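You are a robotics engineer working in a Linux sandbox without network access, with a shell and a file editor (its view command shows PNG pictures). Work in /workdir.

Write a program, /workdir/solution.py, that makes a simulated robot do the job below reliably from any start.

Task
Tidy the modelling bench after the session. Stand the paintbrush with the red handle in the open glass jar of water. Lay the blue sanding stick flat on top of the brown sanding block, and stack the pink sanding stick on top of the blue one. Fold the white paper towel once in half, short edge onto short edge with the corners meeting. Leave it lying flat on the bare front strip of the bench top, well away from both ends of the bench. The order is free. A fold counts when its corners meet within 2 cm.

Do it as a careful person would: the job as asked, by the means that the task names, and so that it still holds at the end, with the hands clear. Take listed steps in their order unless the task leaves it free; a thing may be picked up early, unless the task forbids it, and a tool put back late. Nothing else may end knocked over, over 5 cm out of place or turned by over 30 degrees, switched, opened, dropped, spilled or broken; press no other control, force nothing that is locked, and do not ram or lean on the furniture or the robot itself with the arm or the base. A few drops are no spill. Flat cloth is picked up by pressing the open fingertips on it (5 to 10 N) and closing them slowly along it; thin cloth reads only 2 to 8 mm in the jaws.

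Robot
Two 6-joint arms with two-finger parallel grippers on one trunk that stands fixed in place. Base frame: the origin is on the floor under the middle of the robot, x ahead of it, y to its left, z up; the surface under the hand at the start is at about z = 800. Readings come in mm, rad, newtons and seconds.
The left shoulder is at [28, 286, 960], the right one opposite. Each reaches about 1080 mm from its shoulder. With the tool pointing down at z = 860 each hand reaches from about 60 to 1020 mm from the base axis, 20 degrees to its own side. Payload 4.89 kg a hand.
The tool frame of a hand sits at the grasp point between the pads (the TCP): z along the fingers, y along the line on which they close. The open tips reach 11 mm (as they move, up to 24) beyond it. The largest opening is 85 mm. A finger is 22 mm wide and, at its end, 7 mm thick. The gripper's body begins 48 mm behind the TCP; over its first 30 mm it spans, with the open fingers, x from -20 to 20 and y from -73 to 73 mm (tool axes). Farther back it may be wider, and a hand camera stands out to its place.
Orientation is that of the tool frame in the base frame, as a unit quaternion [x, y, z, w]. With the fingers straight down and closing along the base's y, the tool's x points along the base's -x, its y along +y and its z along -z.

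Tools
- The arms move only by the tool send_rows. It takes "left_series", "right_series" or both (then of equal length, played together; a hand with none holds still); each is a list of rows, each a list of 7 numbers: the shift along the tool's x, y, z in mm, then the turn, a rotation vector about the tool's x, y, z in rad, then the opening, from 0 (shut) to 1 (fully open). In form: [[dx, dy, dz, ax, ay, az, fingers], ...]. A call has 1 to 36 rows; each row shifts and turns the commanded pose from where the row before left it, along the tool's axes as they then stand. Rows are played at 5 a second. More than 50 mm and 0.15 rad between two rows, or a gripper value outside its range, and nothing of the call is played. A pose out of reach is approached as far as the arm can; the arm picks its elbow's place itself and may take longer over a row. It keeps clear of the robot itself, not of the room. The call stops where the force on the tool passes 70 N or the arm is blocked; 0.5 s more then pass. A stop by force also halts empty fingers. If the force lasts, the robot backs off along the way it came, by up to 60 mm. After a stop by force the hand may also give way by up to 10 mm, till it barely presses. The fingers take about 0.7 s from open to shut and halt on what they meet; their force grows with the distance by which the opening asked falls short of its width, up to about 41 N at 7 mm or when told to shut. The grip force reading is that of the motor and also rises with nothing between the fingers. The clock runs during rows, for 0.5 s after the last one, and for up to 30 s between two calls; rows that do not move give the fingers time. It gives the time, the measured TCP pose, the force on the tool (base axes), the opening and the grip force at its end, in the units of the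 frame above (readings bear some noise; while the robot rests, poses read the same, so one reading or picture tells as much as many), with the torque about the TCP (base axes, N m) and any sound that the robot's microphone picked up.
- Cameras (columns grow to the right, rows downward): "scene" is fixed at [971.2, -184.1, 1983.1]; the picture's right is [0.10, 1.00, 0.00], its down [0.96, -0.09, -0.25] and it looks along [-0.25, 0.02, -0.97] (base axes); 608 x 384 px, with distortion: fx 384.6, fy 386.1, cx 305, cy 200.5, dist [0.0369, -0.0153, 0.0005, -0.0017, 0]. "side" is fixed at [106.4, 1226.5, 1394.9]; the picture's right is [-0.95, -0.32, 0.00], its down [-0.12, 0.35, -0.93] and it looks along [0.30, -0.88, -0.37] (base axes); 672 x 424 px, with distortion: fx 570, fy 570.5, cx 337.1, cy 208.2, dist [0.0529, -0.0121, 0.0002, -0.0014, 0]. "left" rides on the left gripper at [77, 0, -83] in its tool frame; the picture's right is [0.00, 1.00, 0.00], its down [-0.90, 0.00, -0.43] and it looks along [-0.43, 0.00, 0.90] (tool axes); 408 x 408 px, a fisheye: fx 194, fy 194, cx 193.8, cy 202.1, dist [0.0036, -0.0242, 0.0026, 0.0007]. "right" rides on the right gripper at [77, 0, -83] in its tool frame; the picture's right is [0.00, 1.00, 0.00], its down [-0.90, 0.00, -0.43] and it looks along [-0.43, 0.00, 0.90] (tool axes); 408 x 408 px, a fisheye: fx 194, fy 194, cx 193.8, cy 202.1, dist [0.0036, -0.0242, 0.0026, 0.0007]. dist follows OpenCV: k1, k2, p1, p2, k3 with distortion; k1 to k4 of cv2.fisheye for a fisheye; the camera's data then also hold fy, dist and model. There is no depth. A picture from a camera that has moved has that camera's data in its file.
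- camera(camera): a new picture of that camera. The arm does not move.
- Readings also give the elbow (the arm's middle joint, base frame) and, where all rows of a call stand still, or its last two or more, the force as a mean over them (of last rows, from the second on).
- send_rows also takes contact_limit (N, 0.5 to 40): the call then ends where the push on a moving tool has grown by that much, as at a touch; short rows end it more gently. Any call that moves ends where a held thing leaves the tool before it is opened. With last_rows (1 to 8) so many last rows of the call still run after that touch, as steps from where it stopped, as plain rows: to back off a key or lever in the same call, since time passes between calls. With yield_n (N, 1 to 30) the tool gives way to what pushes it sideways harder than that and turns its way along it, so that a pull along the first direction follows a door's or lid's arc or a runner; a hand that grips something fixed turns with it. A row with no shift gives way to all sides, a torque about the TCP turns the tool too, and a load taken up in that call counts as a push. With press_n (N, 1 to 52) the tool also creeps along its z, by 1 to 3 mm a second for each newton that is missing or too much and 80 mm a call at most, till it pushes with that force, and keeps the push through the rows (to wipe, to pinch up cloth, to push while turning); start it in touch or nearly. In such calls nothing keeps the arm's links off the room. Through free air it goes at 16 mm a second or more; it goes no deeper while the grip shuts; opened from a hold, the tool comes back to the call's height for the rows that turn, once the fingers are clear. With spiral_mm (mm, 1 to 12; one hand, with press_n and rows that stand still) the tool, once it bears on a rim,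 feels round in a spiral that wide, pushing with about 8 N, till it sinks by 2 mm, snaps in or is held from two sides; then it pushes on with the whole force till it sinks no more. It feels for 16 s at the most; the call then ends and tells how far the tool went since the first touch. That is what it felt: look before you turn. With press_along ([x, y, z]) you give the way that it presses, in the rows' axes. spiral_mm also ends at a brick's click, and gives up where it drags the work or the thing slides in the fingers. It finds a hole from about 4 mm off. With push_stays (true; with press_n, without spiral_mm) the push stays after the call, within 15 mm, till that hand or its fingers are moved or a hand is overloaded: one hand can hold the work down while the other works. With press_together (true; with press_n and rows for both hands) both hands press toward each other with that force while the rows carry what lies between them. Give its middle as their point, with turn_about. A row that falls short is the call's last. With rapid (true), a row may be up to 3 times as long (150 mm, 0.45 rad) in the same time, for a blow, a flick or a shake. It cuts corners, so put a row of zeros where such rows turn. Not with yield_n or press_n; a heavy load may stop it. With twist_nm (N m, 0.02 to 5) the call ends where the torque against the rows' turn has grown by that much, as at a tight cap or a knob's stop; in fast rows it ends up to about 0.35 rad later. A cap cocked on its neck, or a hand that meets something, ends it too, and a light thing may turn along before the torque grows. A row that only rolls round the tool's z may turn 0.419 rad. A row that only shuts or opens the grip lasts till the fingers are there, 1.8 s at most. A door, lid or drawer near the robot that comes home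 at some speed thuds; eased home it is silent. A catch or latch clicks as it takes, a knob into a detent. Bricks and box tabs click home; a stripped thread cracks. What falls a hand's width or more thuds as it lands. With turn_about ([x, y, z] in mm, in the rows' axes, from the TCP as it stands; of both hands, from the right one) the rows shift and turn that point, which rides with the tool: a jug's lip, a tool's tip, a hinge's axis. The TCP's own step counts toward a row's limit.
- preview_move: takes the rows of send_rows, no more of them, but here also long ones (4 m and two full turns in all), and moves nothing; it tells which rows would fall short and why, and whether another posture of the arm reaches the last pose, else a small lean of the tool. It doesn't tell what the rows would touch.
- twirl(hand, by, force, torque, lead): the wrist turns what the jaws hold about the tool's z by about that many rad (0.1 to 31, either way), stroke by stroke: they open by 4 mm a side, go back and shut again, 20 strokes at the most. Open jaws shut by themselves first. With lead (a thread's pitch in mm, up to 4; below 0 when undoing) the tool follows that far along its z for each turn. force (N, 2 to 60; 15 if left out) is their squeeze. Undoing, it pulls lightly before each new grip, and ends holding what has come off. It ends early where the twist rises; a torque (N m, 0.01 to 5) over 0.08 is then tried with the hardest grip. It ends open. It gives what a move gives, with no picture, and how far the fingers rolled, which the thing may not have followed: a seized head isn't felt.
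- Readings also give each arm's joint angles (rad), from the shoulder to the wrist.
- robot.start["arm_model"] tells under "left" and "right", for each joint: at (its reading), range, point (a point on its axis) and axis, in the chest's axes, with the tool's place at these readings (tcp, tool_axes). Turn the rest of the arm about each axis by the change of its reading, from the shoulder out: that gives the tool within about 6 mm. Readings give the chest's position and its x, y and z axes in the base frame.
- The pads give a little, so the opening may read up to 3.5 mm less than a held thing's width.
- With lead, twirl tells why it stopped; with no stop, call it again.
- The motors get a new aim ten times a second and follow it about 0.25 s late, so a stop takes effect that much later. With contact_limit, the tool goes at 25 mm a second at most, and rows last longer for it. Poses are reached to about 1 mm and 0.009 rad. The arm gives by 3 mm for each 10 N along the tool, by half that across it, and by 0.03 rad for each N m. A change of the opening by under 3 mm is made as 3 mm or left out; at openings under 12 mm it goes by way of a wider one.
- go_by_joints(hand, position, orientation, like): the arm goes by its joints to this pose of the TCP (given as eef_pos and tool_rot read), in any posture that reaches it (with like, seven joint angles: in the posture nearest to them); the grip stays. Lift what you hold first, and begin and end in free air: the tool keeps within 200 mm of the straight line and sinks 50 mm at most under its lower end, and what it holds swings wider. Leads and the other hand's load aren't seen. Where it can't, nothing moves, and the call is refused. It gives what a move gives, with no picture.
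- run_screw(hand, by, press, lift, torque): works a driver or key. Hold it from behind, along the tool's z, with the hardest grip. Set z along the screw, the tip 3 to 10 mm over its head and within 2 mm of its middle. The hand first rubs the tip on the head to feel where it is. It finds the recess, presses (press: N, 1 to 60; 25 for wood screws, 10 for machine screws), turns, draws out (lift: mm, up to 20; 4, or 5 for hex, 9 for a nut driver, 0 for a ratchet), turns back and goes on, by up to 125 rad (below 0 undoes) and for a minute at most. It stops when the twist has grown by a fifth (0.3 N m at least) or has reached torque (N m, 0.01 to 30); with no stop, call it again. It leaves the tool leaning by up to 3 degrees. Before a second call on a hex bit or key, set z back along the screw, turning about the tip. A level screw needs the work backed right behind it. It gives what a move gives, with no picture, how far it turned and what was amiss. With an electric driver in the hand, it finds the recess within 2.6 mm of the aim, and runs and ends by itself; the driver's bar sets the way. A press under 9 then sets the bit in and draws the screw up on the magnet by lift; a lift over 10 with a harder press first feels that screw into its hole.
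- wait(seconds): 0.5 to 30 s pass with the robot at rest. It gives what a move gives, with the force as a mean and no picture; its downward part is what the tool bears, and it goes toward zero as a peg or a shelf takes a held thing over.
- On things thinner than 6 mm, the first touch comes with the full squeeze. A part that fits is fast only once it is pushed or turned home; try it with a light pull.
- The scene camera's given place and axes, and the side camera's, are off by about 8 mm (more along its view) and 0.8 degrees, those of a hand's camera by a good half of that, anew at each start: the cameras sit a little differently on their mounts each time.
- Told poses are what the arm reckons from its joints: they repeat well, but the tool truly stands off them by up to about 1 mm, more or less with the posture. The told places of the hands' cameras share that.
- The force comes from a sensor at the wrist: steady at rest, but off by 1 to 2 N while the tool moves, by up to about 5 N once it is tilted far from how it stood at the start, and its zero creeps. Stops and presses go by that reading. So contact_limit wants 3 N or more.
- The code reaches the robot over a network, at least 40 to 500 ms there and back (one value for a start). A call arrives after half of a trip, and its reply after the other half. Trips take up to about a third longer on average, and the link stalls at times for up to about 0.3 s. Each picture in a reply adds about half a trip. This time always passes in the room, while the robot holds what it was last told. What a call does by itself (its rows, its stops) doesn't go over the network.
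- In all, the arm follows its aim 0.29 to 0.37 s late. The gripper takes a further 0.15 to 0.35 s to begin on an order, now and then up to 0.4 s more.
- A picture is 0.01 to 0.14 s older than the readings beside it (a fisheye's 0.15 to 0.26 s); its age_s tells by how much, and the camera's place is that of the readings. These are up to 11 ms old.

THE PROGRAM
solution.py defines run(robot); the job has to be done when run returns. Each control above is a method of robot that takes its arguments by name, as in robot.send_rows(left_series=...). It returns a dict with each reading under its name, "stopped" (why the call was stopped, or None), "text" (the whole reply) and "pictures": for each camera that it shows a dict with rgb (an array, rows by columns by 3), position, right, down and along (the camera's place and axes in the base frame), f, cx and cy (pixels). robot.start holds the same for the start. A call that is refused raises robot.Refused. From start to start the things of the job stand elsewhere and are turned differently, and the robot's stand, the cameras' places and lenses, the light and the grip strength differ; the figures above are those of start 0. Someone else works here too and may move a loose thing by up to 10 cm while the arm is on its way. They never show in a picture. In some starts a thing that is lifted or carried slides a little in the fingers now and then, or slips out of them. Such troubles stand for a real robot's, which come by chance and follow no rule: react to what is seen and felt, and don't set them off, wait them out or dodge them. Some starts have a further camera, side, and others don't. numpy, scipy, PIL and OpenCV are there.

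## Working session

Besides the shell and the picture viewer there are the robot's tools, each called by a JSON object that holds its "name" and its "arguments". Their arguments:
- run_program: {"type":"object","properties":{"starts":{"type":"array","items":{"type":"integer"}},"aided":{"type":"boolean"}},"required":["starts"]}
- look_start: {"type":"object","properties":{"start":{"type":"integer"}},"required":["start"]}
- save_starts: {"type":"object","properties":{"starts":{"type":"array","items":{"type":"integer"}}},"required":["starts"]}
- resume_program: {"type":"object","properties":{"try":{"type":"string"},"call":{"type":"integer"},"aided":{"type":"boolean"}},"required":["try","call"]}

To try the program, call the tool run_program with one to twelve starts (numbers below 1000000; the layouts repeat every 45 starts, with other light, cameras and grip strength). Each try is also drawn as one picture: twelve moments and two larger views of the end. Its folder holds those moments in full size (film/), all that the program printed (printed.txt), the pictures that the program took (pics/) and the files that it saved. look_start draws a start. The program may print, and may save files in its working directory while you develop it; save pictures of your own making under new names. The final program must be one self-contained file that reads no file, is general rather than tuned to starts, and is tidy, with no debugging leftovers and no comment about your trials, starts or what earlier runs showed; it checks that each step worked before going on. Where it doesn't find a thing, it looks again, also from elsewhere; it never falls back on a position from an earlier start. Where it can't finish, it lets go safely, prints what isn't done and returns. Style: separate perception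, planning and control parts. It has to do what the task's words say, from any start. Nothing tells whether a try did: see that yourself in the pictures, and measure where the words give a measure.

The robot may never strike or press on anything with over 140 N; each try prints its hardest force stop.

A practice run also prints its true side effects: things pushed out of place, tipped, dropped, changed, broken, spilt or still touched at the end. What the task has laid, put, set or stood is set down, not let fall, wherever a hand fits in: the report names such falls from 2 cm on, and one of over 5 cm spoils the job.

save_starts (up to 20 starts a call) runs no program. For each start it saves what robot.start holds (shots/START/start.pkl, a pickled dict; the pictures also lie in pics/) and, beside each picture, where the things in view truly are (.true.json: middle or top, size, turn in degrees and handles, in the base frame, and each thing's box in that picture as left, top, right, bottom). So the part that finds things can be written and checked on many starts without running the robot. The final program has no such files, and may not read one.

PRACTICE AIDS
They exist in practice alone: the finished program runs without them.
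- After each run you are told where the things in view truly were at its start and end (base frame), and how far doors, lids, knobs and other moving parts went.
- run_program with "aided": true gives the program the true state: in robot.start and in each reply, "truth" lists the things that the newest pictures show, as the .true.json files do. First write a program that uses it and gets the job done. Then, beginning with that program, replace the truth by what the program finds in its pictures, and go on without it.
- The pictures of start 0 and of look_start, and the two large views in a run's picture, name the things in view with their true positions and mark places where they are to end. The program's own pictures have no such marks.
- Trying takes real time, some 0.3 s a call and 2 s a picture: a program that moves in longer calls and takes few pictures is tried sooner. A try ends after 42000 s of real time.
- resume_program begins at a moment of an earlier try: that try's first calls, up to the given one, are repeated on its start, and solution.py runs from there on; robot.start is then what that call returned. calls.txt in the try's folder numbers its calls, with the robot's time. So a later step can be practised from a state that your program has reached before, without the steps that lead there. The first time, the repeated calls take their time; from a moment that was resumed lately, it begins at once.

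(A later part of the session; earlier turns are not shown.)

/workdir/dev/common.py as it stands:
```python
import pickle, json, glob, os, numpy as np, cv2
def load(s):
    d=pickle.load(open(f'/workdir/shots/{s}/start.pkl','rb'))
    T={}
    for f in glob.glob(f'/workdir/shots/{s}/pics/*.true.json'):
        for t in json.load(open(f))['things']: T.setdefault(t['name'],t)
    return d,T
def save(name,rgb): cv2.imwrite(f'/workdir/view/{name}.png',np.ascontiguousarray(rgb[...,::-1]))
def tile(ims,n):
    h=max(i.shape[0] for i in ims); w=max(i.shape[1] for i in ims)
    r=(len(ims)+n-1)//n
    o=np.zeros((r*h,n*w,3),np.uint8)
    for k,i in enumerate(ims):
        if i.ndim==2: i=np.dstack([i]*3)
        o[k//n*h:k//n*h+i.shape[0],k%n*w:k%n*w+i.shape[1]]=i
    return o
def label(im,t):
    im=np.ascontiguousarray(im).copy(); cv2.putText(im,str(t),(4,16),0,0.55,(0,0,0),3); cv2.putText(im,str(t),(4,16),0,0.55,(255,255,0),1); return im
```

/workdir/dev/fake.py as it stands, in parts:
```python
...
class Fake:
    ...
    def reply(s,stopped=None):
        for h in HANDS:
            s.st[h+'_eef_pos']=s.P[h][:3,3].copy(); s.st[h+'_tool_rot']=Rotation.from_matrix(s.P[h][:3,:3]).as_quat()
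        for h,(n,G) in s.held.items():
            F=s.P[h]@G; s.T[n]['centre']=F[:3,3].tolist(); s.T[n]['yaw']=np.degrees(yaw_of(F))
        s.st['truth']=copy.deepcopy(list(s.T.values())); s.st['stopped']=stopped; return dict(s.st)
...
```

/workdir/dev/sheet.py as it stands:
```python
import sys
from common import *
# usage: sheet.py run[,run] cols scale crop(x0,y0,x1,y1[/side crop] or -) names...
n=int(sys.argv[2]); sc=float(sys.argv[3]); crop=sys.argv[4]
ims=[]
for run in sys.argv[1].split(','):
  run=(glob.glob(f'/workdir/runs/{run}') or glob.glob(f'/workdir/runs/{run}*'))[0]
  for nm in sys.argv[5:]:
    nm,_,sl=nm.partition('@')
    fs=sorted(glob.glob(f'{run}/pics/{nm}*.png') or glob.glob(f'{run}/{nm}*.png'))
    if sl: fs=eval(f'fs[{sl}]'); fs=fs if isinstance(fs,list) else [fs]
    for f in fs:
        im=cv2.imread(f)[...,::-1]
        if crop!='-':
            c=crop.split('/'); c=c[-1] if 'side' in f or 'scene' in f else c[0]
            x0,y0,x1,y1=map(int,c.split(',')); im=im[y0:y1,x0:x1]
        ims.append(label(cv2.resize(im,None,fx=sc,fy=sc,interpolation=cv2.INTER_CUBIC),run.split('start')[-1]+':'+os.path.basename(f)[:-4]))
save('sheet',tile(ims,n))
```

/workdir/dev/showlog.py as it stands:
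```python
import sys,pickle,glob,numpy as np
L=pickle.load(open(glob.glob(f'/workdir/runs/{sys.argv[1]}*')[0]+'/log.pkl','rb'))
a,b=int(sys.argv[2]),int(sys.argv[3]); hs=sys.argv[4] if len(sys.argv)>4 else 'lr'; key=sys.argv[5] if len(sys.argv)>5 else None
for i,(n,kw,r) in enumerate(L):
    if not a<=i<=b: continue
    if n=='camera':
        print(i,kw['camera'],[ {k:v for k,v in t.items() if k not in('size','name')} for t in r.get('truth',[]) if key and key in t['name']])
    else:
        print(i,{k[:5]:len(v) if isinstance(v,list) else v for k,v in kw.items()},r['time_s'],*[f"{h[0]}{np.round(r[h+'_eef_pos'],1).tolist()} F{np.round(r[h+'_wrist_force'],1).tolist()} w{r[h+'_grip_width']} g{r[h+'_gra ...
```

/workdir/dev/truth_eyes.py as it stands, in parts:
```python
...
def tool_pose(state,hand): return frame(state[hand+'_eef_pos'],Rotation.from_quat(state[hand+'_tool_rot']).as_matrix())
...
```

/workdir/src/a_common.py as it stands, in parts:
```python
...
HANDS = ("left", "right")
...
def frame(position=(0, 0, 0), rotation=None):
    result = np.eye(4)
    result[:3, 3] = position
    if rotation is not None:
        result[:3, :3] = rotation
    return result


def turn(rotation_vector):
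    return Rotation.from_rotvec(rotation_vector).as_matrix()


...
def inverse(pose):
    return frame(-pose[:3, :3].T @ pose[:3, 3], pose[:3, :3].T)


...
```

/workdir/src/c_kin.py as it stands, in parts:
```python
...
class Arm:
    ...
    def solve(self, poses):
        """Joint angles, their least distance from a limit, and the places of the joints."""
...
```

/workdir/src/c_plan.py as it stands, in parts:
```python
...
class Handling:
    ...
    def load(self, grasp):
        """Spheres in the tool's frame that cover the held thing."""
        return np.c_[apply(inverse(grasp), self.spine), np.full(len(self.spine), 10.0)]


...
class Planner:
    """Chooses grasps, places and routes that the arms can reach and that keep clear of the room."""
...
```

```bash
cd /workdir
python3 dev/showlog.py 009_start7 108 214 r 'wide brush' | grep -v "left\|scene" | cut -c1-170 | sed "s/'foot_top_z'/z/; s/'centre'//; s/stopped in row//; s/(right hand)//" | head -90
```

```text
111 right [{: [599.0, -482.0, 804.0], 'yaw': -80.0, 'tilt': 23, z: [797.0, 811.0]}]
112 {'right': 5} 237.1 r[594.5, -452.8, 920.3] F[-0.2, -0.4, -0.2] w0.0 g7.2  
114 right [{: [599.0, -482.0, 804.0], 'yaw': -80.0, 'tilt': 23, z: [797.0, 811.0]}]
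116 {'right': 16} 243.2 r[507.8, -426.3, 973.5] F[0.2, -0.7, -0.1] w84.8 g0.0  
117 right [{: [599.0, -482.0, 804.0], 'yaw': -80.0, 'tilt': 23, z: [797.0, 811.0]}]
118 {'right': 16} 248.1 r[594.6, -454.4, 900.4] F[-0.2, -0.5, 0.6] w40.5 g0.0  
119 right [{: [599.0, -482.0, 804.0], 'yaw': -80.0, 'tilt': 23, z: [797.0, 811.0]}]
120 {'right': 5} 250.7 r[594.5, -453.9, 846.1] F[-0.7, -0.7, 1.1] w30.0 g0.1  
121 right [{: [599.0, -482.0, 804.0], 'yaw': -80.0, 'tilt': 23, z: [797.0, 811.0]}]
122 {'right': 3} 252.9 r[594.3, -453.7, 830.5] F[-0.2, 0.0, 0.9] w30.0 g0.1  
123 {'right': 6, 'conta': 3.5} 254.9 r[594.7, -454.0, 824.8] F[0.0, -0.3, 1.4] w30.0 g0.2  5 : the force on the tool changed by as muc 
124 {'right': 1} 256.1 r[594.6, -453.7, 825.9] F[-0.5, -0.2, 0.2] w30.0 g0.0  
128 right [{: [601.0, -482.0, 804.0], 'yaw': -80.0, 'tilt': 36, z: [796.0, 811.0]}]
129 {'right': 6} 264.8 r[594.3, -453.7, 919.6] F[-0.2, -0.3, 0.3] w0.0 g26.0  
131 right [{: [600.0, -482.0, 804.0], 'yaw': -80.0, 'tilt': 23, z: [797.0, 811.0]}]
133 {'right': 16} 271.0 r[508.4, -426.4, 973.7] F[0.0, 0.0, -0.2] w84.8 g0.1  
134 right [{: [600.0, -482.0, 804.0], 'yaw': -80.0, 'tilt': 23, z: [797.0, 811.0]}]
135 {'right': 16} 276.6 r[595.1, -454.1, 901.1] F[0.0, -0.2, 1.0] w39.7 g0.1  
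136 right [{: [600.0, -482.0, 804.0], 'yaw': -80.0, 'tilt': 23, z: [797.0, 811.0]}]
137 {'right': 5} 279.3 r[595.2, -454.2, 845.9] F[0.0, 0.1, 0.4] w29.7 g0.0  
138 right [{: [600.0, -482.0, 804.0], 'yaw': -80.0, 'tilt': 23, z: [797.0, 811.0]}]
139 {'right': 3} 281.5 r[595.6, -454.2, 830.3] F[-0.3, -0.2, 0.5] w29.7 g0.1  
140 {'right': 6, 'conta': 3.5} 283.4 r[595.4, -453.9, 825.3] F[-0.3, 0.0, 1.1] w29.7 g0.0  5 : the force on the tool changed by as muc 
141 {'right': 1} 284.6 r[595.5, -454.1, 826.1] F[0.0, -0.3, 0.5] w29.7 g0.0  
142 {'right': 8} 287.8 r[596.9, -453.9, 830.9] F[0.2, 0.3, 11.0] w0.0 g21.8  
143 {'right': 1} 289.0 r[597.0, -453.9, 830.9] F[0.5, 0.4, 10.4] w0.0 g22.5  
147 right [{: [601.0, -482.0, 804.0], 'yaw': -80.0, 'tilt': 23, z: [797.0, 811.0]}]
148 {'right': 5} 295.3 r[595.6, -453.8, 919.6] F[-0.3, -0.5, 0.2] w0.0 g25.8  
150 right [{: [601.0, -482.0, 804.0], 'yaw': -80.0, 'tilt': 23, z: [797.0, 811.0]}]
152 {'right': 16} 301.5 r[507.9, -425.7, 974.2] F[0.2, 0.2, -0.3] w85.3 g0.1  
153 right [{: [601.0, -482.0, 804.0], 'yaw': -80.0, 'tilt': 23, z: [797.0, 811.0]}]
154 {'right': 16} 306.4 r[596.5, -454.3, 900.7] F[0.1, -0.3, 0.6] w40.0 g0.1  
155 right [{: [601.0, -482.0, 804.0], 'yaw': -80.0, 'tilt': 23, z: [797.0, 811.0]}]
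156 {'right': 5} 309.1 r[596.5, -454.4, 845.5] F[-0.3, -0.1, 0.6] w31.6 g0.1  
157 right [{: [601.0, -482.0, 804.0], 'yaw': -80.0, 'tilt': 23, z: [797.0, 811.0]}]
158 {'right': 3} 311.4 r[595.8, -454.2, 830.9] F[0.1, -0.2, 0.4] w31.6 g0.0  
159 {'right': 6, 'conta': 3.5} 313.4 r[596.2, -454.4, 824.9] F[-0.6, 0.1, 3.5] w30.8 g3.0  6 : the force on the tool changed by as muc 
160 {'right': 1} 314.7 r[596.3, -454.2, 825.9] F[-0.2, -0.4, 0.1] w30.5 g0.1  
161 {'right': 8} 322.5 r[596.5, -454.2, 826.2] F[-0.1, -0.4, 0.9] w6.5 g4.6  
162 {'right': 1} 323.8 r[596.5, -454.2, 826.2] F[0.2, -0.1, 0.7] w6.5 g5.2  
163 {'right': 5} 325.8 r[596.2, -454.2, 855.8] F[0.2, -0.5, 0.1] w6.5 g5.2  
164 right [{: [600.0, -482.0, 832.0], 'yaw': -82.0, 'tilt': 1, z: [827.0, 837.0]}]
165 {'right': 27} 332.9 r[493.4, -439.9, 1030.7] F[-0.6, -4.1, 1.7] w5.9 g4.4  
166 right [{: [503.0, -449.0, 996.0], 'yaw': 136.0, 'tilt': 70, z: [907.0, 1085.0]}]
168 {'right': 2} 335.6 r[494.9, -438.7, 1009.3] F[-1.0, -3.8, 2.4] w5.9 g4.1  
169 right [{: [504.0, -448.0, 975.0], 'yaw': 136.0, 'tilt': 70, z: [885.0, 1064.0]}]
170 {'right': 4} 338.1 r[494.6, -437.6, 990.1] F[-1.1, -4.0, 2.2] w5.9 g4.4  
171 {'right': 6} 340.3 r[488.0, -432.2, 943.3] F[-1.4, -4.1, 1.7] w5.9 g4.9  
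172 right [{: [497.0, -441.0, 908.0], 'yaw': 137.0, 'tilt': 69, z: [820.0, 997.0]}]
173 {'right': 5} 342.9 r[489.2, -432.3, 926.8] F[-1.0, -3.6, 2.0] w5.9 g4.5  
177 right [{: [501.0, -444.0, 884.0], 'yaw': 135.0, 'tilt': 57, z: [803.0, 965.0]}]
178 {'right': 1} 348.4 r[489.0, -432.2, 920.0] F[-1.3, -4.0, 1.9] w0.0 g26.0  
180 right [{: [501.0, -444.0, 884.0], 'yaw': 135.0, 'tilt': 57, z: [803.0, 965.0]}]
182 {'right': 13} 353.9 r[508.6, -425.9, 973.6] F[0.1, -0.2, -0.5] w85.3 g0.1  
183 right [{: [501.0, -444.0, 884.0], 'yaw': 135.0, 'tilt': 57, z: [803.0, 965.0]}]
184 {'right': 10} 358.0 r[523.2, -466.6, 981.9] F[0.5, 1.3, -0.7] w40.5 g0.0  
185 right [{: [501.0, -444.0, 884.0], 'yaw': 135.0, 'tilt': 57, z: [803.0, 965.0]}]
186 {'right': 5} 361.5 r[523.3, -466.2, 926.6] F[0.7, 0.4, -0.7] w29.2 g0.1  
187 right [{: [501.0, -444.0, 884.0], 'yaw': 135.0, 'tilt': 57, z: [803.0, 965.0]}]
188 {'right': 3} 363.8 r[524.9, -467.6, 916.8] F[2.6, -1.8, 11.7] w29.2 g0.1  
189 {'right': 6, 'conta': 3.5} 365.3 r[524.9, -467.5, 917.3] F[1.6, -0.2, 2.7] w29.2 g0.1  3 : the force on the tool changed by as muc 
190 {'right': 1} 366.6 r[523.4, -466.5, 918.1] F[1.1, 0.1, 1.0] w29.2 g0.2  
191 {'right': 8} 369.9 r[523.4, -466.5, 918.5] F[0.9, 0.0, 0.1] w5.1 g29.3  
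192 {'right': 1} 371.2 r[523.4, -466.5, 918.5] F[1.2, 0.2, -0.1] w5.1 g29.5  
193 {'right': 5} 373.4 r[523.7, -466.6, 947.8] F[0.9, 0.6, -0.9] w5.7 g29.4  
194 right [{: [499.0, -442.0, 915.0], 'yaw': 136.0, 'tilt': 56, z: [835.0, 994.0]}]
195 {'right': 13} 377.7 r[489.9, -433.7, 1041.4] F[-1.0, -3.2, 1.8] w5.1 g28.6  
196 right [{: [500.0, -441.0, 993.0], 'yaw': -42.0, 'tilt': 114, z: [906.0, 1080.0]}]
198 {'right': 2} 380.4 r[488.6, -432.2, 1019.5] F[-1.1, -3.7, 2.1] w5.1 g29.6  
199 right [{: [498.0, -440.0, 971.0], 'yaw': -42.0, 'tilt': 114, z: [884.0, 1058.0]}]
200 {'right': 4} 382.9 r[488.5, -431.1, 1001.1] F[-1.4, -3.2, 1.9] w5.1 g29.2  
201 {'right': 6} 385.3 r[483.0, -425.4, 954.0] F[-0.5, -4.0, 2.3] w5.1 g29.2  
202 right [{: [492.0, -433.0, 906.0], 'yaw': -45.0, 'tilt': 114, z: [819.0, 993.0]}]
203 {'right': 5} 388.1 r[482.6, -426.9, 937.0] F[-0.6, -3.5, 2.3] w5.1 g29.4  
204 {'right': 4, 'conta': 3} 390.0 r[482.2, -426.0, 929.3] F[-0.8, -3.5, 3.7] w5.1 g28.9  
205 right [{: [493.0, -436.0, 883.0], 'yaw': -45.0, 'tilt': 117, z: [798.0, 967.0]}]
206 {'right': 2} 392.7 r[482.2, -425.8, 929.0] F[-0.6, -3.5, 1.9] w20.0 g0.1  
207 right [{: [575.0, -520.0, 804.0], 'yaw': -39.0, 'tilt': 23, z: [797.0, 811.0]}]
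208 {'right': 6} 395.6 r[455.9, -398.9, 959.8] F[-0.7, -3.6, 1.1] w20.0 g0.2  
209 {'right': 5} 397.7 r[455.3, -398.4, 1009.7] F[-1.0, -3.4, 1.0] w70.7 g0.0  
210 right [{: [575.0, -520.0, 804.0], 'yaw': -39.0, 'tilt': 23, z: [797.0, 811.0]}]
212 {'right': 11} 402.3 r[400.2, -520.0, 1070.2] F[0.0, 0.5, -0.4] w70.7 g0.1  
213 right [{: [575.0, -520.0, 804.0], 'yaw': -39.0, 'tilt': 23, z: [797.0, 811.0]}]
```

```bash
cd /workdir; python3 dev/showlog.py 009_start7 94 112 r 'wide brush' | grep -v "left'\|scene" | cut -c1-170 | sed "s/'foot_top_z'/z/; s/'centre'//; s/stopped in row//; s/(right hand)//"; python3 dev/showlog.py 009_start7 124 128 r | cut -c1-200;  python3 dev/showlog.py 009_start7 143 146 r | cut -c1-200; python3 dev/showlog.py 009_start5 85 94 r | cut -c1-200; cd dev; ls ../runs/009_start7/pics | grep right | tr '\n' ' '
```

```text
94 right [{: [599.0, -481.0, 804.0], 'yaw': -82.0, 'tilt': 1, z: [798.0, 810.0]}]
96 {'left_': 18, 'right': 18} 210.0 r[399.1, -520.2, 1069.6] F[-0.2, -0.1, -0.1] w70.5 g0.0  
97 {'right': 7} 212.5 r[509.1, -426.3, 974.1] F[-0.3, -0.5, -0.2] w83.7 g0.0  
98 right [{: [599.0, -481.0, 804.0], 'yaw': -82.0, 'tilt': 1, z: [798.0, 810.0]}]
99 {'right': 16} 217.6 r[595.0, -453.3, 900.7] F[-0.3, 0.0, 0.9] w40.0 g0.0  
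100 right [{: [599.0, -481.0, 804.0], 'yaw': -82.0, 'tilt': 1, z: [798.0, 810.0]}]
101 {'right': 5} 220.3 r[595.0, -453.5, 846.1] F[-0.2, 0.2, 0.7] w31.6 g0.0  
102 right [{: [599.0, -481.0, 804.0], 'yaw': -82.0, 'tilt': 1, z: [798.0, 810.0]}]
103 {'right': 3} 222.6 r[595.1, -453.5, 830.3] F[-0.1, -0.2, 0.9] w31.6 g0.1  
104 {'right': 6, 'conta': 3.5} 224.6 r[595.0, -453.3, 824.6] F[-0.3, -0.1, 1.3] w31.6 g0.2  5 : the force on the tool changed by as muc 
105 {'right': 1} 225.8 r[595.1, -453.4, 825.9] F[-0.3, -0.6, 0.6] w31.6 g0.0  
106 {'right': 8} 229.6 r[596.2, -453.0, 830.4] F[0.0, 0.5, 10.7] w0.0 g21.3  
107 {'right': 1} 230.8 r[596.2, -453.1, 830.4] F[0.1, 0.7, 10.6] w0.0 g21.9  
108 {'right': 5} 232.5 r[595.0, -452.8, 851.1] F[-0.4, -0.4, -0.1] w0.0 g6.8  4 : the held thing left the tool; the comma 
109 left [{: [599.0, -482.0, 804.0], 'yaw': -80.0, 'tilt': 23, z: [797.0, 811.0]}]
110 {'left_': 1} 234.4 r[595.0, -452.8, 851.1] F[-0.5, -0.2, 0.0] w0.0 g6.1  
111 right [{: [599.0, -482.0, 804.0], 'yaw': -80.0, 'tilt': 23, z: [797.0, 811.0]}]
112 {'right': 5} 237.1 r[594.5, -452.8, 920.3] F[-0.2, -0.4, -0.2] w0.0 g7.2  
124 {'right': 1} 256.1 r[594.6, -453.7, 825.9] F[-0.5, -0.2, 0.2] w30.0 g0.0  
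125 {'right': 8} 259.9 r[594.1, -453.8, 831.1] F[-0.5, -0.4, 1.3] w0.0 g25.6 stopped in row 8 (right hand): the held thing left the tool; the comma 
126 left []
127 {'left_': 1} 261.8 r[594.2, -453.7, 831.2] F[-0.3, -0.1, 1.8] w0.0 g26.1  
128 right []
143 {'right': 1} 289.0 r[597.0, -453.9, 830.9] F[0.5, 0.4, 10.4] w0.0 g22.5  
144 {'right': 5} 290.7 r[595.6, -454.1, 851.1] F[-0.1, -0.3, 0.5] w0.0 g25.6 stopped in row 4 (right hand): the held thing left the tool; the comma 
145 left []
146 {'left_': 1} 292.5 r[595.6, -454.1, 851.3] F[-0.3, -0.2, 0.3] w0.0 g25.7  
85 {'right': 3} 156.8 r[528.8, -430.7, 831.4] F[0.7, 0.1, 1.1] w29.2 g0.1  
86 {'right': 6, 'conta': 3.5} 158.4 r[529.1, -430.9, 825.7] F[0.7, 0.4, 1.4] w29.2 g0.7 stopped in row 5 (right hand): the force on the tool changed by as muc 
87 {'right': 1} 159.3 r[528.8, -430.9, 826.7] F[0.7, -0.3, 0.6] w29.2 g0.2  
88 {'right': 8} 162.0 r[528.8, -430.9, 826.8] F[0.7, -0.7, 1.0] w6.1 g39.2  
89 {'right': 1} 162.9 r[528.8, -430.9, 826.8] F[0.5, -0.7, 0.9] w6.1 g39.3  
90 {'right': 5} 164.6 r[528.7, -431.0, 857.5] F[0.9, 0.0, 0.1] w6.1 g40.0  
91 right []
92 {'right': 21} 169.6 r[690.3, -228.6, 1035.7] F[2.8, -1.0, 0.8] w6.1 g39.3  
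93 right []
94 scene []
000_right.json 000_right.png 003_right.json 003_right.png 007_right.json 007_right.png 011_right.json 011_right.png 015_right.json 015_right.png 021_right.json 021_right.png 023_right.json 023_right.png 032_right.json 032_right.png 035_right.json 035_right.png 037_right.json 037_right.png 044_right.json 044_right.png 074_right.json 074_right.png 076_right.json 076_right.png 085_right.json 085_right.png 088_right.json 088_right.png 090_right.json 090_right.png 096_right.json 096_right.png 100_right.json 100_right.png 103_right.json 103_right.png 112_right.json 112_right.png 119_right.json 119_right.png 123_right.json 123_right.png 126_right.json 126_right.png 128_right.json 128_right.png 138_right.json 138_right.png 141_right.json 141_right.png 144_right.json 144_right.png 146_right.json 146_right.png 148_right.json 148_right.png 156_right.json 156_right.png 159_right.json 159_right.png 162_right.json 162_right.png 164_right.json 164_right.png 166_right.json 166_right.png 176_right.json 176_right.png 179_right.json 179_right.png 183_right.json 183_right.png 185_right.json 185_right.png 187_right.json 187_right.png 195_right.json 195_right.png 198_right.json 198_right.png 201_right.json 201_right.png 204_right.json 204_right.png 209_right.json 209_right.png 212_right.json 212_right.png 215_right.json 215_right.png 217_right.json 217_right.png 219_right.json 219_right.png 227_right.json 227_right.png 229_right.json 229_right.png 232_right.json 232_right.png 235_right.json 235_right.png 238_right.json 238_right.png 240_right.json 240_right.png 243_right.json 243_right.png 246_right.json 246_right.png 
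```

```bash
cd /workdir/dev; python3 sheet.py 009_start7 4 2 100,60,300,330 '128_right' '138_right' '166_right' '176_right' '201_right' '204_right' '209_right' '212_right'; python3 - <<'E'
import pickle,glob,numpy as np
for d in sorted(glob.glob('/workdir/runs/00[89]*')):
    L=pickle.load(open(d+'/log.pkl','rb')); o=[]
    for i,(n,kw,r) in enumerate(L):
        for h in('left','right'):
            s=kw.get(h+'_series')
            if s and len(s)==8 and s[-1][6]<.14 and len(kw)==1 and abs(s[0][2])<1: o.append('%s w%.1f g%.0f dt%.1f'%(h[0],r[h+'_grip_width'],r[h+'_grasp_force'],r['time_s']-L[i-1][2]['time_s']))
    print(d[-11:],o)
E
```

```text
/008_start0 ['r w15.6 g25 dt2.7', 'l w16.1 g21 dt3.2', 'r w16.1 g21 dt3.4', 'r w6.0 g9 dt7.1']
/008_start1 ['r w15.9 g19 dt3.5', 'r w16.5 g18 dt3.7', 'r w15.9 g19 dt3.7', 'r w6.1 g29 dt3.3']
/008_start2 ['r w15.5 g26 dt3.7', 'r w15.5 g26 dt3.5', 'r w6.1 g43 dt2.7']
008_start26 ['l w16.5 g14 dt3.9', 'l w16.5 g13 dt3.7', 'r w7.3 g22 dt8.3', 'r w5.9 g20 dt3.2']
/009_start1 ['r w15.9 g19 dt3.5', 'r w15.9 g18 dt3.7', 'r w6.1 g28 dt3.1']
009_start10 ['l w16.9 g12 dt3.6', 'l w16.9 g12 dt3.6', 'r w6.1 g19 dt2.9']
009_start11 ['r w15.9 g17 dt2.8', 'l w15.9 g18 dt2.7', 'r w15.9 g16 dt2.5', 'r w6.0 g32 dt2.9']
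009_start13 ['l w16.1 g21 dt3.2', 'r w16.1 g20 dt2.8', 'r w16.1 g20 dt2.8', 'r w5.9 g38 dt2.9']
009_start15 ['l w16.5 g14 dt3.2', 'r w16.5 g15 dt3.3', 'r w16.5 g14 dt3.5', 'r w6.1 g23 dt2.6']
009_start21 ['l w16.3 g17 dt3.2', 'l w16.3 g19 dt3.3', 'r w6.1 g27 dt3.0']
009_start28 ['r w16.4 g11 dt2.7', 'r w16.4 g12 dt2.8']
009_start29 ['l w15.9 g24 dt3.6', 'r w15.9 g22 dt3.4', 'r w15.9 g23 dt3.9', 'r w6.4 g38 dt3.0']
/009_start4 ['r w15.9 g22 dt3.5', 'l w15.5 g23 dt3.5', 'r w15.5 g23 dt4.0', 'r w5.9 g37 dt2.9']
/009_start5 ['r w16.6 g18 dt2.5', 'r w16.6 g18 dt2.7', 'r w6.1 g39 dt2.7']
/009_start7 ['r w16.5 g17 dt2.8', 'l w16.5 g18 dt2.8', 'r w16.5 g18 dt2.8', 'r w0.0 g21 dt3.8', 'r w0.0 g26 dt3.8', 'r w0.0 g22 dt3.2', 'r w6.5 g5 dt7.8', 'r w5.1 g29 dt3.3']
/009_start8 ['r w16.0 g20 dt3.6', 'r w16.0 g20 dt3.6', 'r w6.1 g36 dt3.2']
```

View /workdir/view/sheet.png

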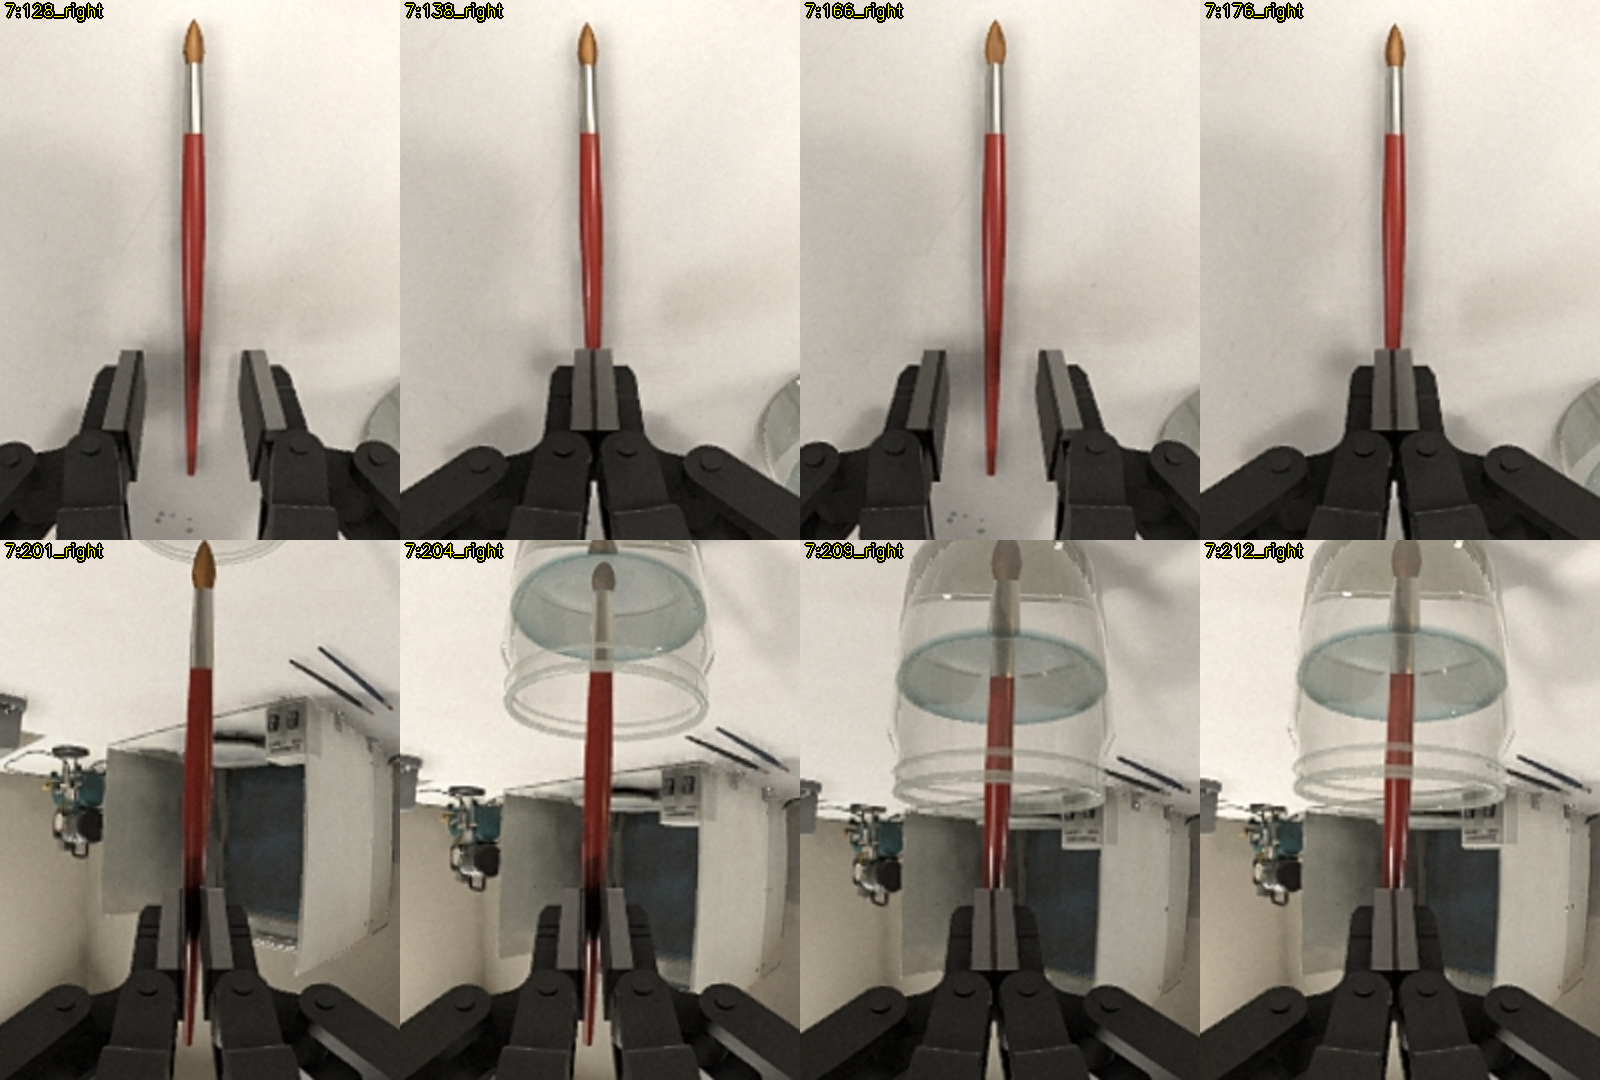

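```bash
cd /workdir; python3 dev/showlog.py 009_start28 40 50 r 'fine sand' | cut -c1-150; python3 dev/showlog.py 009_start11 26 36 r 'medium' | cut -c1-170;  python3 dev/showlog.py 009_start13 24 30 l 'medium' | cut -c1-170; cat > dev/t_dev.py <<'E'
# how far each free move ended from its goal
import pickle,glob,sys
src=''.join(open(f).read() for f in ['../src/a_common.py','truth_eyes.py','../src/c_kin.py','../src/c_plan.py'])
exec(src)
for d in sorted(glob.glob(f'/workdir/runs/{sys.argv[1]}*')):
    L=pickle.load(open(d+'/log.pkl','rb')); st=L[0][2]; P=Planner(st)
    for i,(n,kw,r) in enumerate(L):
        if n!='send_rows': continue
        for h in HANDS:
            if h+'_series' not in kw or 'press_n' in kw or r['stopped']: continue
            p=tool_pose(st,h); tr=[]
            for row in kw[h+'_series']: p=p@frame(row[:3],turn(row[3:6])); tr.append(p)
            e=inverse(p)@tool_pose(r,h); dt=r['time_s']-st['time_s']
            if np.linalg.norm(e[:3,3])>3 or Rotation.from_matrix(e[:3,:3]).magnitude()>.02:
                J,sl,_=P.arms[h].solve(np.array(tr))
                print(d[-8:],i,h,len(tr),'dt %.1f'%dt,e[:3,3].round(1),Rotation.from_matrix(e[:3,:3]).as_rotvec().round(3),'J',J[-1].round(2),'real',np.round(r[h+'_joint angles'],2),'slack',sl.min().round(2))
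        st=r
E
cd dev; python3 t_dev.py 009
```

```text
40 {'right': 3} 64.4 r[338.7, 222.5, 830.4] F[0.9, -0.1, 0.8] w43.6 g0.1  
41 {'right': 6, 'conta': 3.5} 66.3 r[338.8, 223.0, 821.3] F[0.7, 0.2, 0.7] w43.6 g0.1 stopped in row 6 (right hand): the force on the tool changed by 
42 {'right': 1} 67.2 r[338.8, 223.0, 825.4] F[0.7, 0.0, 0.1] w43.6 g0.0  
43 {'right': 8} 70.0 r[338.8, 223.0, 825.5] F[0.7, 0.4, 0.4] w16.4 g12.0  
44 {'right': 1} 70.9 r[338.8, 223.0, 825.5] F[0.5, 0.4, 0.3] w16.4 g11.8  
45 {'right': 5} 72.6 r[338.9, 222.8, 855.2] F[0.6, -0.1, -0.1] w16.4 g11.7  
46 right [{'centre': [339.0, 222.0, 834.0], 'yaw': -156.0, 'tilt': 0, 'foot_top_z': [830.0, 838.0]}]
47 {'right': 25} 78.5 r[744.5, -113.9, 920.7] F[0.6, 0.1, 0.7] w16.4 g11.9  
48 right [{'centre': [744.0, -115.0, 899.0], 'yaw': -115.0, 'tilt': 0, 'foot_top_z': [895.0, 903.0]}]
49 {'right': 26} 83.0 r[757.5, -146.2, 896.6] F[0.4, 0.5, 0.2] w16.4 g12.1  
50 left [{'centre': [757.0, -147.0, 875.0], 'yaw': 6.0, 'tilt': 0, 'foot_top_z': [871.0, 880.0]}]
26 right [{'centre': [677.0, 229.0, 834.0], 'yaw': 86.0, 'tilt': 0, 'foot_top_z': [830.0, 838.0]}]
27 {'right': 27} 44.7 r[995.0, -262.3, 914.2] F[-1.1, 0.2, 1.1] w15.9 g16.3  
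28 right [{'centre': [1018.0, -253.0, 885.0], 'yaw': 22.0, 'tilt': 10, 'foot_top_z': [869.0, 901.0]}]
29 {'right': 6} 46.6 r[1015.5, -213.8, 884.9] F[-0.6, -0.3, 0.9] w15.9 g16.6  
30 right [{'centre': [1039.0, -204.0, 856.0], 'yaw': 22.0, 'tilt': 10, 'foot_top_z': [840.0, 872.0]}]
31 {'right': 4} 48.2 r[1015.2, -213.8, 869.7] F[-0.7, 0.1, 2.4] w15.9 g16.6  
32 {'right': 5, 'conta': 3.5} 49.9 r[1014.7, -213.9, 860.6] F[-0.5, 0.2, 5.1] w15.9 g16.7  
33 {'right': 1} 51.2 r[1014.8, -213.8, 858.4] F[-0.6, 0.1, 1.0] w34.4 g0.1  
34 {'right': 5} 52.9 r[1015.0, -214.7, 929.1] F[-0.5, 0.3, 0.7] w60.0 g0.1  
35 right [{'centre': [1039.0, -205.0, 836.0], 'yaw': 22.0, 'tilt': 0, 'foot_top_z': [832.0, 840.0]}]
36 {'right': 22} 58.1 r[400.8, -521.0, 1070.5] F[-0.2, -0.2, 0.2] w60.0 g0.1  
24 {'left_': 1} 41.6 l[538.6, 505.8, 826.1] F[0.6, -0.8, 2.0] w16.1 g21.2  
25 {'left_': 5} 43.6 l[538.3, 505.3, 855.7] F[0.0, -0.5, -0.1] w16.1 g21.0  
26 left [{'centre': [539.0, 506.0, 831.0], 'yaw': 82.0, 'tilt': 0, 'foot_top_z': [827.0, 835.0]}]
27 {'left_': 17} 47.7 l[596.1, 214.6, 860.2] F[-0.4, -0.9, 0.4] w9.4 g0.0 stopped in row 13 (left hand): the held thing left the tool; the comma 
28 left [{'centre': [606.0, 256.0, 804.0], 'yaw': 29.0, 'tilt': 180, 'foot_top_z': [800.0, 808.0]}]
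29 {'left_': 5} 50.1 l[596.1, 214.7, 920.0] F[0.7, 0.4, 0.0] w10.8 g0.0  
30 right [{'centre': [606.0, 256.0, 804.0], 'yaw': 29.0, 'tilt': 180, 'foot_top_z': [800.0, 808.0]}]
9_start1 16 right 31 dt 7.0 [-3.7 -1.1  2.5] [ 0.    -0.007 -0.004] J [ 0.92  1.04  0.66  1.84  1.61 -2.85] real [ 0.92  1.03  0.    0.67  1.84  1.61 -2.85] slack 0.2
9_start1 65 left 10 dt 2.9 [-0.3 -0.6  4. ] [ 0.001 -0.001 -0.   ] J [ 0.44  0.51  1.42  1.94  1.58 -1.07] real [ 0.44  0.51  0.    1.43  1.94  1.57 -1.07] slack 1.0
9_start1 65 right 10 dt 2.9 [0.6 0.2 4.5] [-0.004  0.001  0.001] J [ 0.29  0.4   1.59  2.    1.57 -1.34] real [ 0.29  0.41  0.    1.59  2.    1.57 -1.34] slack 1.0
_start10 65 left 10 dt 2.8 [ 0.1 -0.5  3.6] [ 0.004 -0.001 -0.   ] J [ 0.52  0.1   1.98  2.08  1.57 -0.99] real [ 0.52  0.1   0.    1.98  2.09  1.57 -0.99] slack 0.72
_start10 65 right 10 dt 2.8 [0.6 0.2 3.8] [-0.004  0.001 -0.   ] J [ 0.52  0.11  1.96  2.08  1.57 -1.12] real [ 0.52  0.12  0.    1.97  2.09  1.57 -1.12] slack 0.74
_start11 86 left 10 dt 2.7 [0.  1.1 5. ] [0.011 0.006 0.   ] J [ 0.44  0.51  1.42  1.94  1.57 -1.07] real [ 0.44  0.52  0.    1.41  1.93  1.57 -1.07] slack 1.0
_start11 86 right 10 dt 2.7 [0.7 0.7 3.5] [-0.003 -0.003  0.   ] J [ 0.29  0.4   1.58  1.99  1.57 -1.33] real [ 0.29  0.4   0.    1.59  1.99  1.57 -1.34] slack 1.0
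_start13 67 right 30 dt 7.5 [2.7 0.3 1.8] [ 0.001 -0.002 -0.001] J [0.1  0.94 0.75 1.69 1.57 2.44] real [0.1  0.96 0.   0.73 1.69 1.57 2.44] slack 0.43
_start13 85 left 10 dt 2.9 [ 0.4 -1.3  3.8] [ 0.006  0.    -0.   ] J [ 0.4   0.35  1.65  2.01  1.56 -1.11] real [ 0.4   0.36  0.    1.66  2.01  1.56 -1.11] slack 0.99
_start13 85 right 10 dt 2.9 [-0.5 -0.5  3.8] [-0.009  0.005  0.   ] J [ 0.4   0.36  1.64  2.01  1.57 -1.24] real [ 0.4   0.38  0.    1.63  2.    1.57 -1.24] slack 1.0
_start15 87 left 10 dt 2.7 [ 0.2 -0.3  3.2] [0.003 0.003 0.   ] J [ 0.37  0.44  1.52  1.98  1.57 -1.13] real [ 0.37  0.45  0.    1.52  1.98  1.57 -1.13] slack 1.0
_start15 87 right 10 dt 2.7 [0.2 1.2 4.2] [-0.003  0.003  0.   ] J [ 0.36  0.46  1.5   1.96  1.57 -1.27] real [ 0.36  0.46  0.    1.5   1.97  1.57 -1.26] slack 1.0
_start15 129 right 13 dt 3.4 [ 0.4  1.1 -2.9] [ 0.001 -0.004  0.001] J [-0.67 -0.39  2.07  1.68  1.57 -0.37] real [-0.67 -0.39  0.    2.06  1.67  1.57 -0.37] slack 0.59
_start21 47 left 27 dt 6.3 [-1.5  3.6 -0.1] [0.001 0.001 0.007] J [0.39 0.95 0.9  2.27 1.4  2.78] real [0.39 0.94 0.   0.91 2.28 1.4  2.78] slack 0.27
_start21 66 left 10 dt 2.7 [0.2 0.2 3.6] [ 0.004  0.002 -0.001] J [ 0.37  0.45  1.51  1.96  1.57 -1.14] real [ 0.37  0.45  0.    1.52  1.96  1.57 -1.13] slack 1.0
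_start21 66 right 10 dt 2.7 [0.1 0.3 3.9] [-0.002  0.007 -0.001] J [ 0.36  0.46  1.5   1.97  1.57 -1.27] real [ 0.37  0.46  0.    1.5   1.97  1.57 -1.27] slack 0.99
_start28 16 right 22 dt 5.1 [ 2.  -0.1 -3.3] [-0.002  0.001 -0.   ] J [0.98 0.99 0.86 2.17 1.26 2.41] real [0.98 0.98 0.   0.86 2.17 1.26 2.41] slack 0.64
_start28 27 right 31 dt 7.1 [-0.5  1.2  4. ] [ 0.008 -0.001  0.003] J [0.   0.46 1.73 2.4  1.17 2.05] real [0.   0.47 0.   1.72 2.39 1.16 2.05] slack 0.46
_start28 49 right 26 dt 4.5 [ 13.3 -13.1 -11.3] [ 0.003 -0.005  1.02 ] J [0.17 0.71 1.27 1.98 1.57 2.18] real [ 0.2   0.7   0.    1.25  1.95  1.57 -3.06] slack -0.06
_start29 84 left 10 dt 2.9 [-0.1 -0.6  4.2] [ 0.003  0.    -0.   ] J [ 0.37  0.44  1.52  1.97  1.57 -1.14] real [ 0.37  0.45  0.    1.52  1.97  1.57 -1.14] slack 1.0
_start29 84 right 10 dt 2.9 [0.4 0.7 3.5] [-0.001 -0.001 -0.   ] J [ 0.37  0.46  1.49  1.95  1.58 -1.26] real [ 0.37  0.46  0.    1.5   1.96  1.58 -1.26] slack 0.99
9_start4 87 left 10 dt 3.0 [ 0.2 -0.7  4.5] [ 0.003  0.    -0.   ] J [ 0.44  0.51  1.42  1.93  1.57 -1.07] real [ 0.44  0.51  0.    1.43  1.94  1.56 -1.07] slack 0.99
9_start4 87 right 10 dt 3.0 [ 0.2 -0.5  3.3] [-0.009  0.003  0.   ] J [ 0.29  0.4   1.58  1.99  1.57 -1.34] real [ 0.29  0.41  0.    1.58  1.98  1.57 -1.34] slack 1.0
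9_start5 67 left 10 dt 2.7 [-0.2  0.6  3.4] [ 0.011  0.006 -0.   ] J [ 0.37  0.44  1.52  1.97  1.57 -1.14] real [ 0.37  0.45  0.    1.52  1.96  1.57 -1.14] slack 1.0
9_start5 67 right 10 dt 2.7 [0.5 0.  3.8] [-0.003 -0.     0.   ] J [ 0.37  0.46  1.5   1.96  1.57 -1.26] real [ 0.36  0.46  0.    1.5   1.96  1.57 -1.27] slack 1.0
9_start7 67 right 31 dt 7.9 [-0.7  2.6  2.8] [ 0.002  0.004 -0.006] J [0.03 0.87 0.89 1.75 1.56 0.65] real [0.04 0.88 0.   0.87 1.74 1.56 0.64] slack 0.57
9_start7 85 left 10 dt 3.0 [ 0.  -0.5  4.2] [ 0.006  0.    -0.   ] J [ 0.47  0.42  1.55  1.98  1.57 -1.03] real [ 0.48  0.43  0.    1.56  1.98  1.57 -1.03] slack 1.0
9_start7 85 right 10 dt 3.0 [0.7 0.4 3.2] [-0.003 -0.    -0.001] J [ 0.32  0.31  1.71  2.02  1.58 -1.31] real [ 0.32  0.31  0.    1.72  2.03  1.58 -1.31] slack 1.0
9_start7 106 right 8 dt 3.8 [ 0.4 -1.2 -4.3] [0.006 0.    0.   ] J [-0.25  0.37  2.05  2.49  1.71 -1.97] real [-0.25  0.37  0.    2.05  2.48  1.7  -1.97] slack 0.79
9_start7 142 right 8 dt 3.2 [ 0.7 -1.4 -4.6] [0.008 0.001 0.001] J [-0.25  0.38  2.05  2.49  1.71 -2.  ] real [-0.25  0.37  0.    2.05  2.48  1.7  -2.  ] slack 0.79
9_start7 188 right 3 dt 2.3 [-0.4  0.2 -5.6] [-0.001 -0.004 -0.004] J [-0.45  0.18  1.95  1.84  1.47  0.33] real [-0.44  0.18  0.    1.94  1.84  1.47  0.32] slack 0.89
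9_start8 16 right 25 dt 5.9 [-0.9  0.9  3.2] [-0.002  0.004 -0.002] J [ 1.05  0.63  1.36  1.99  1.57 -1.9 ] real [ 1.05  0.63  0.    1.37  2.    1.58 -1.9 ] slack 0.67
9_start8 47 right 31 dt 7.6 [ 3.1 -1.5  0.6] [ 0.001 -0.001 -0.005] J [ 0.06  0.35  1.86  2.5   1.66 -2.85] real [ 0.06  0.35  0.    1.85  2.5   1.66 -2.85] slack 0.07
9_start8 65 left 10 dt 3.0 [ 0.7 -0.5  4.5] [ 0.003  0.    -0.   ] J [ 0.67  0.11  1.96  2.08  1.57 -0.84] real [ 0.66  0.12  0.    1.97  2.09  1.57 -0.84] slack 0.74
9_start8 65 right 10 dt 3.0 [-0.2  0.9  3. ] [-0.003  0.003  0.   ] J [ 0.47 -0.06  2.14  2.08  1.57 -1.16] real [ 0.47 -0.06  0.    2.14  2.08  1.57 -1.16] slack 0.54
```

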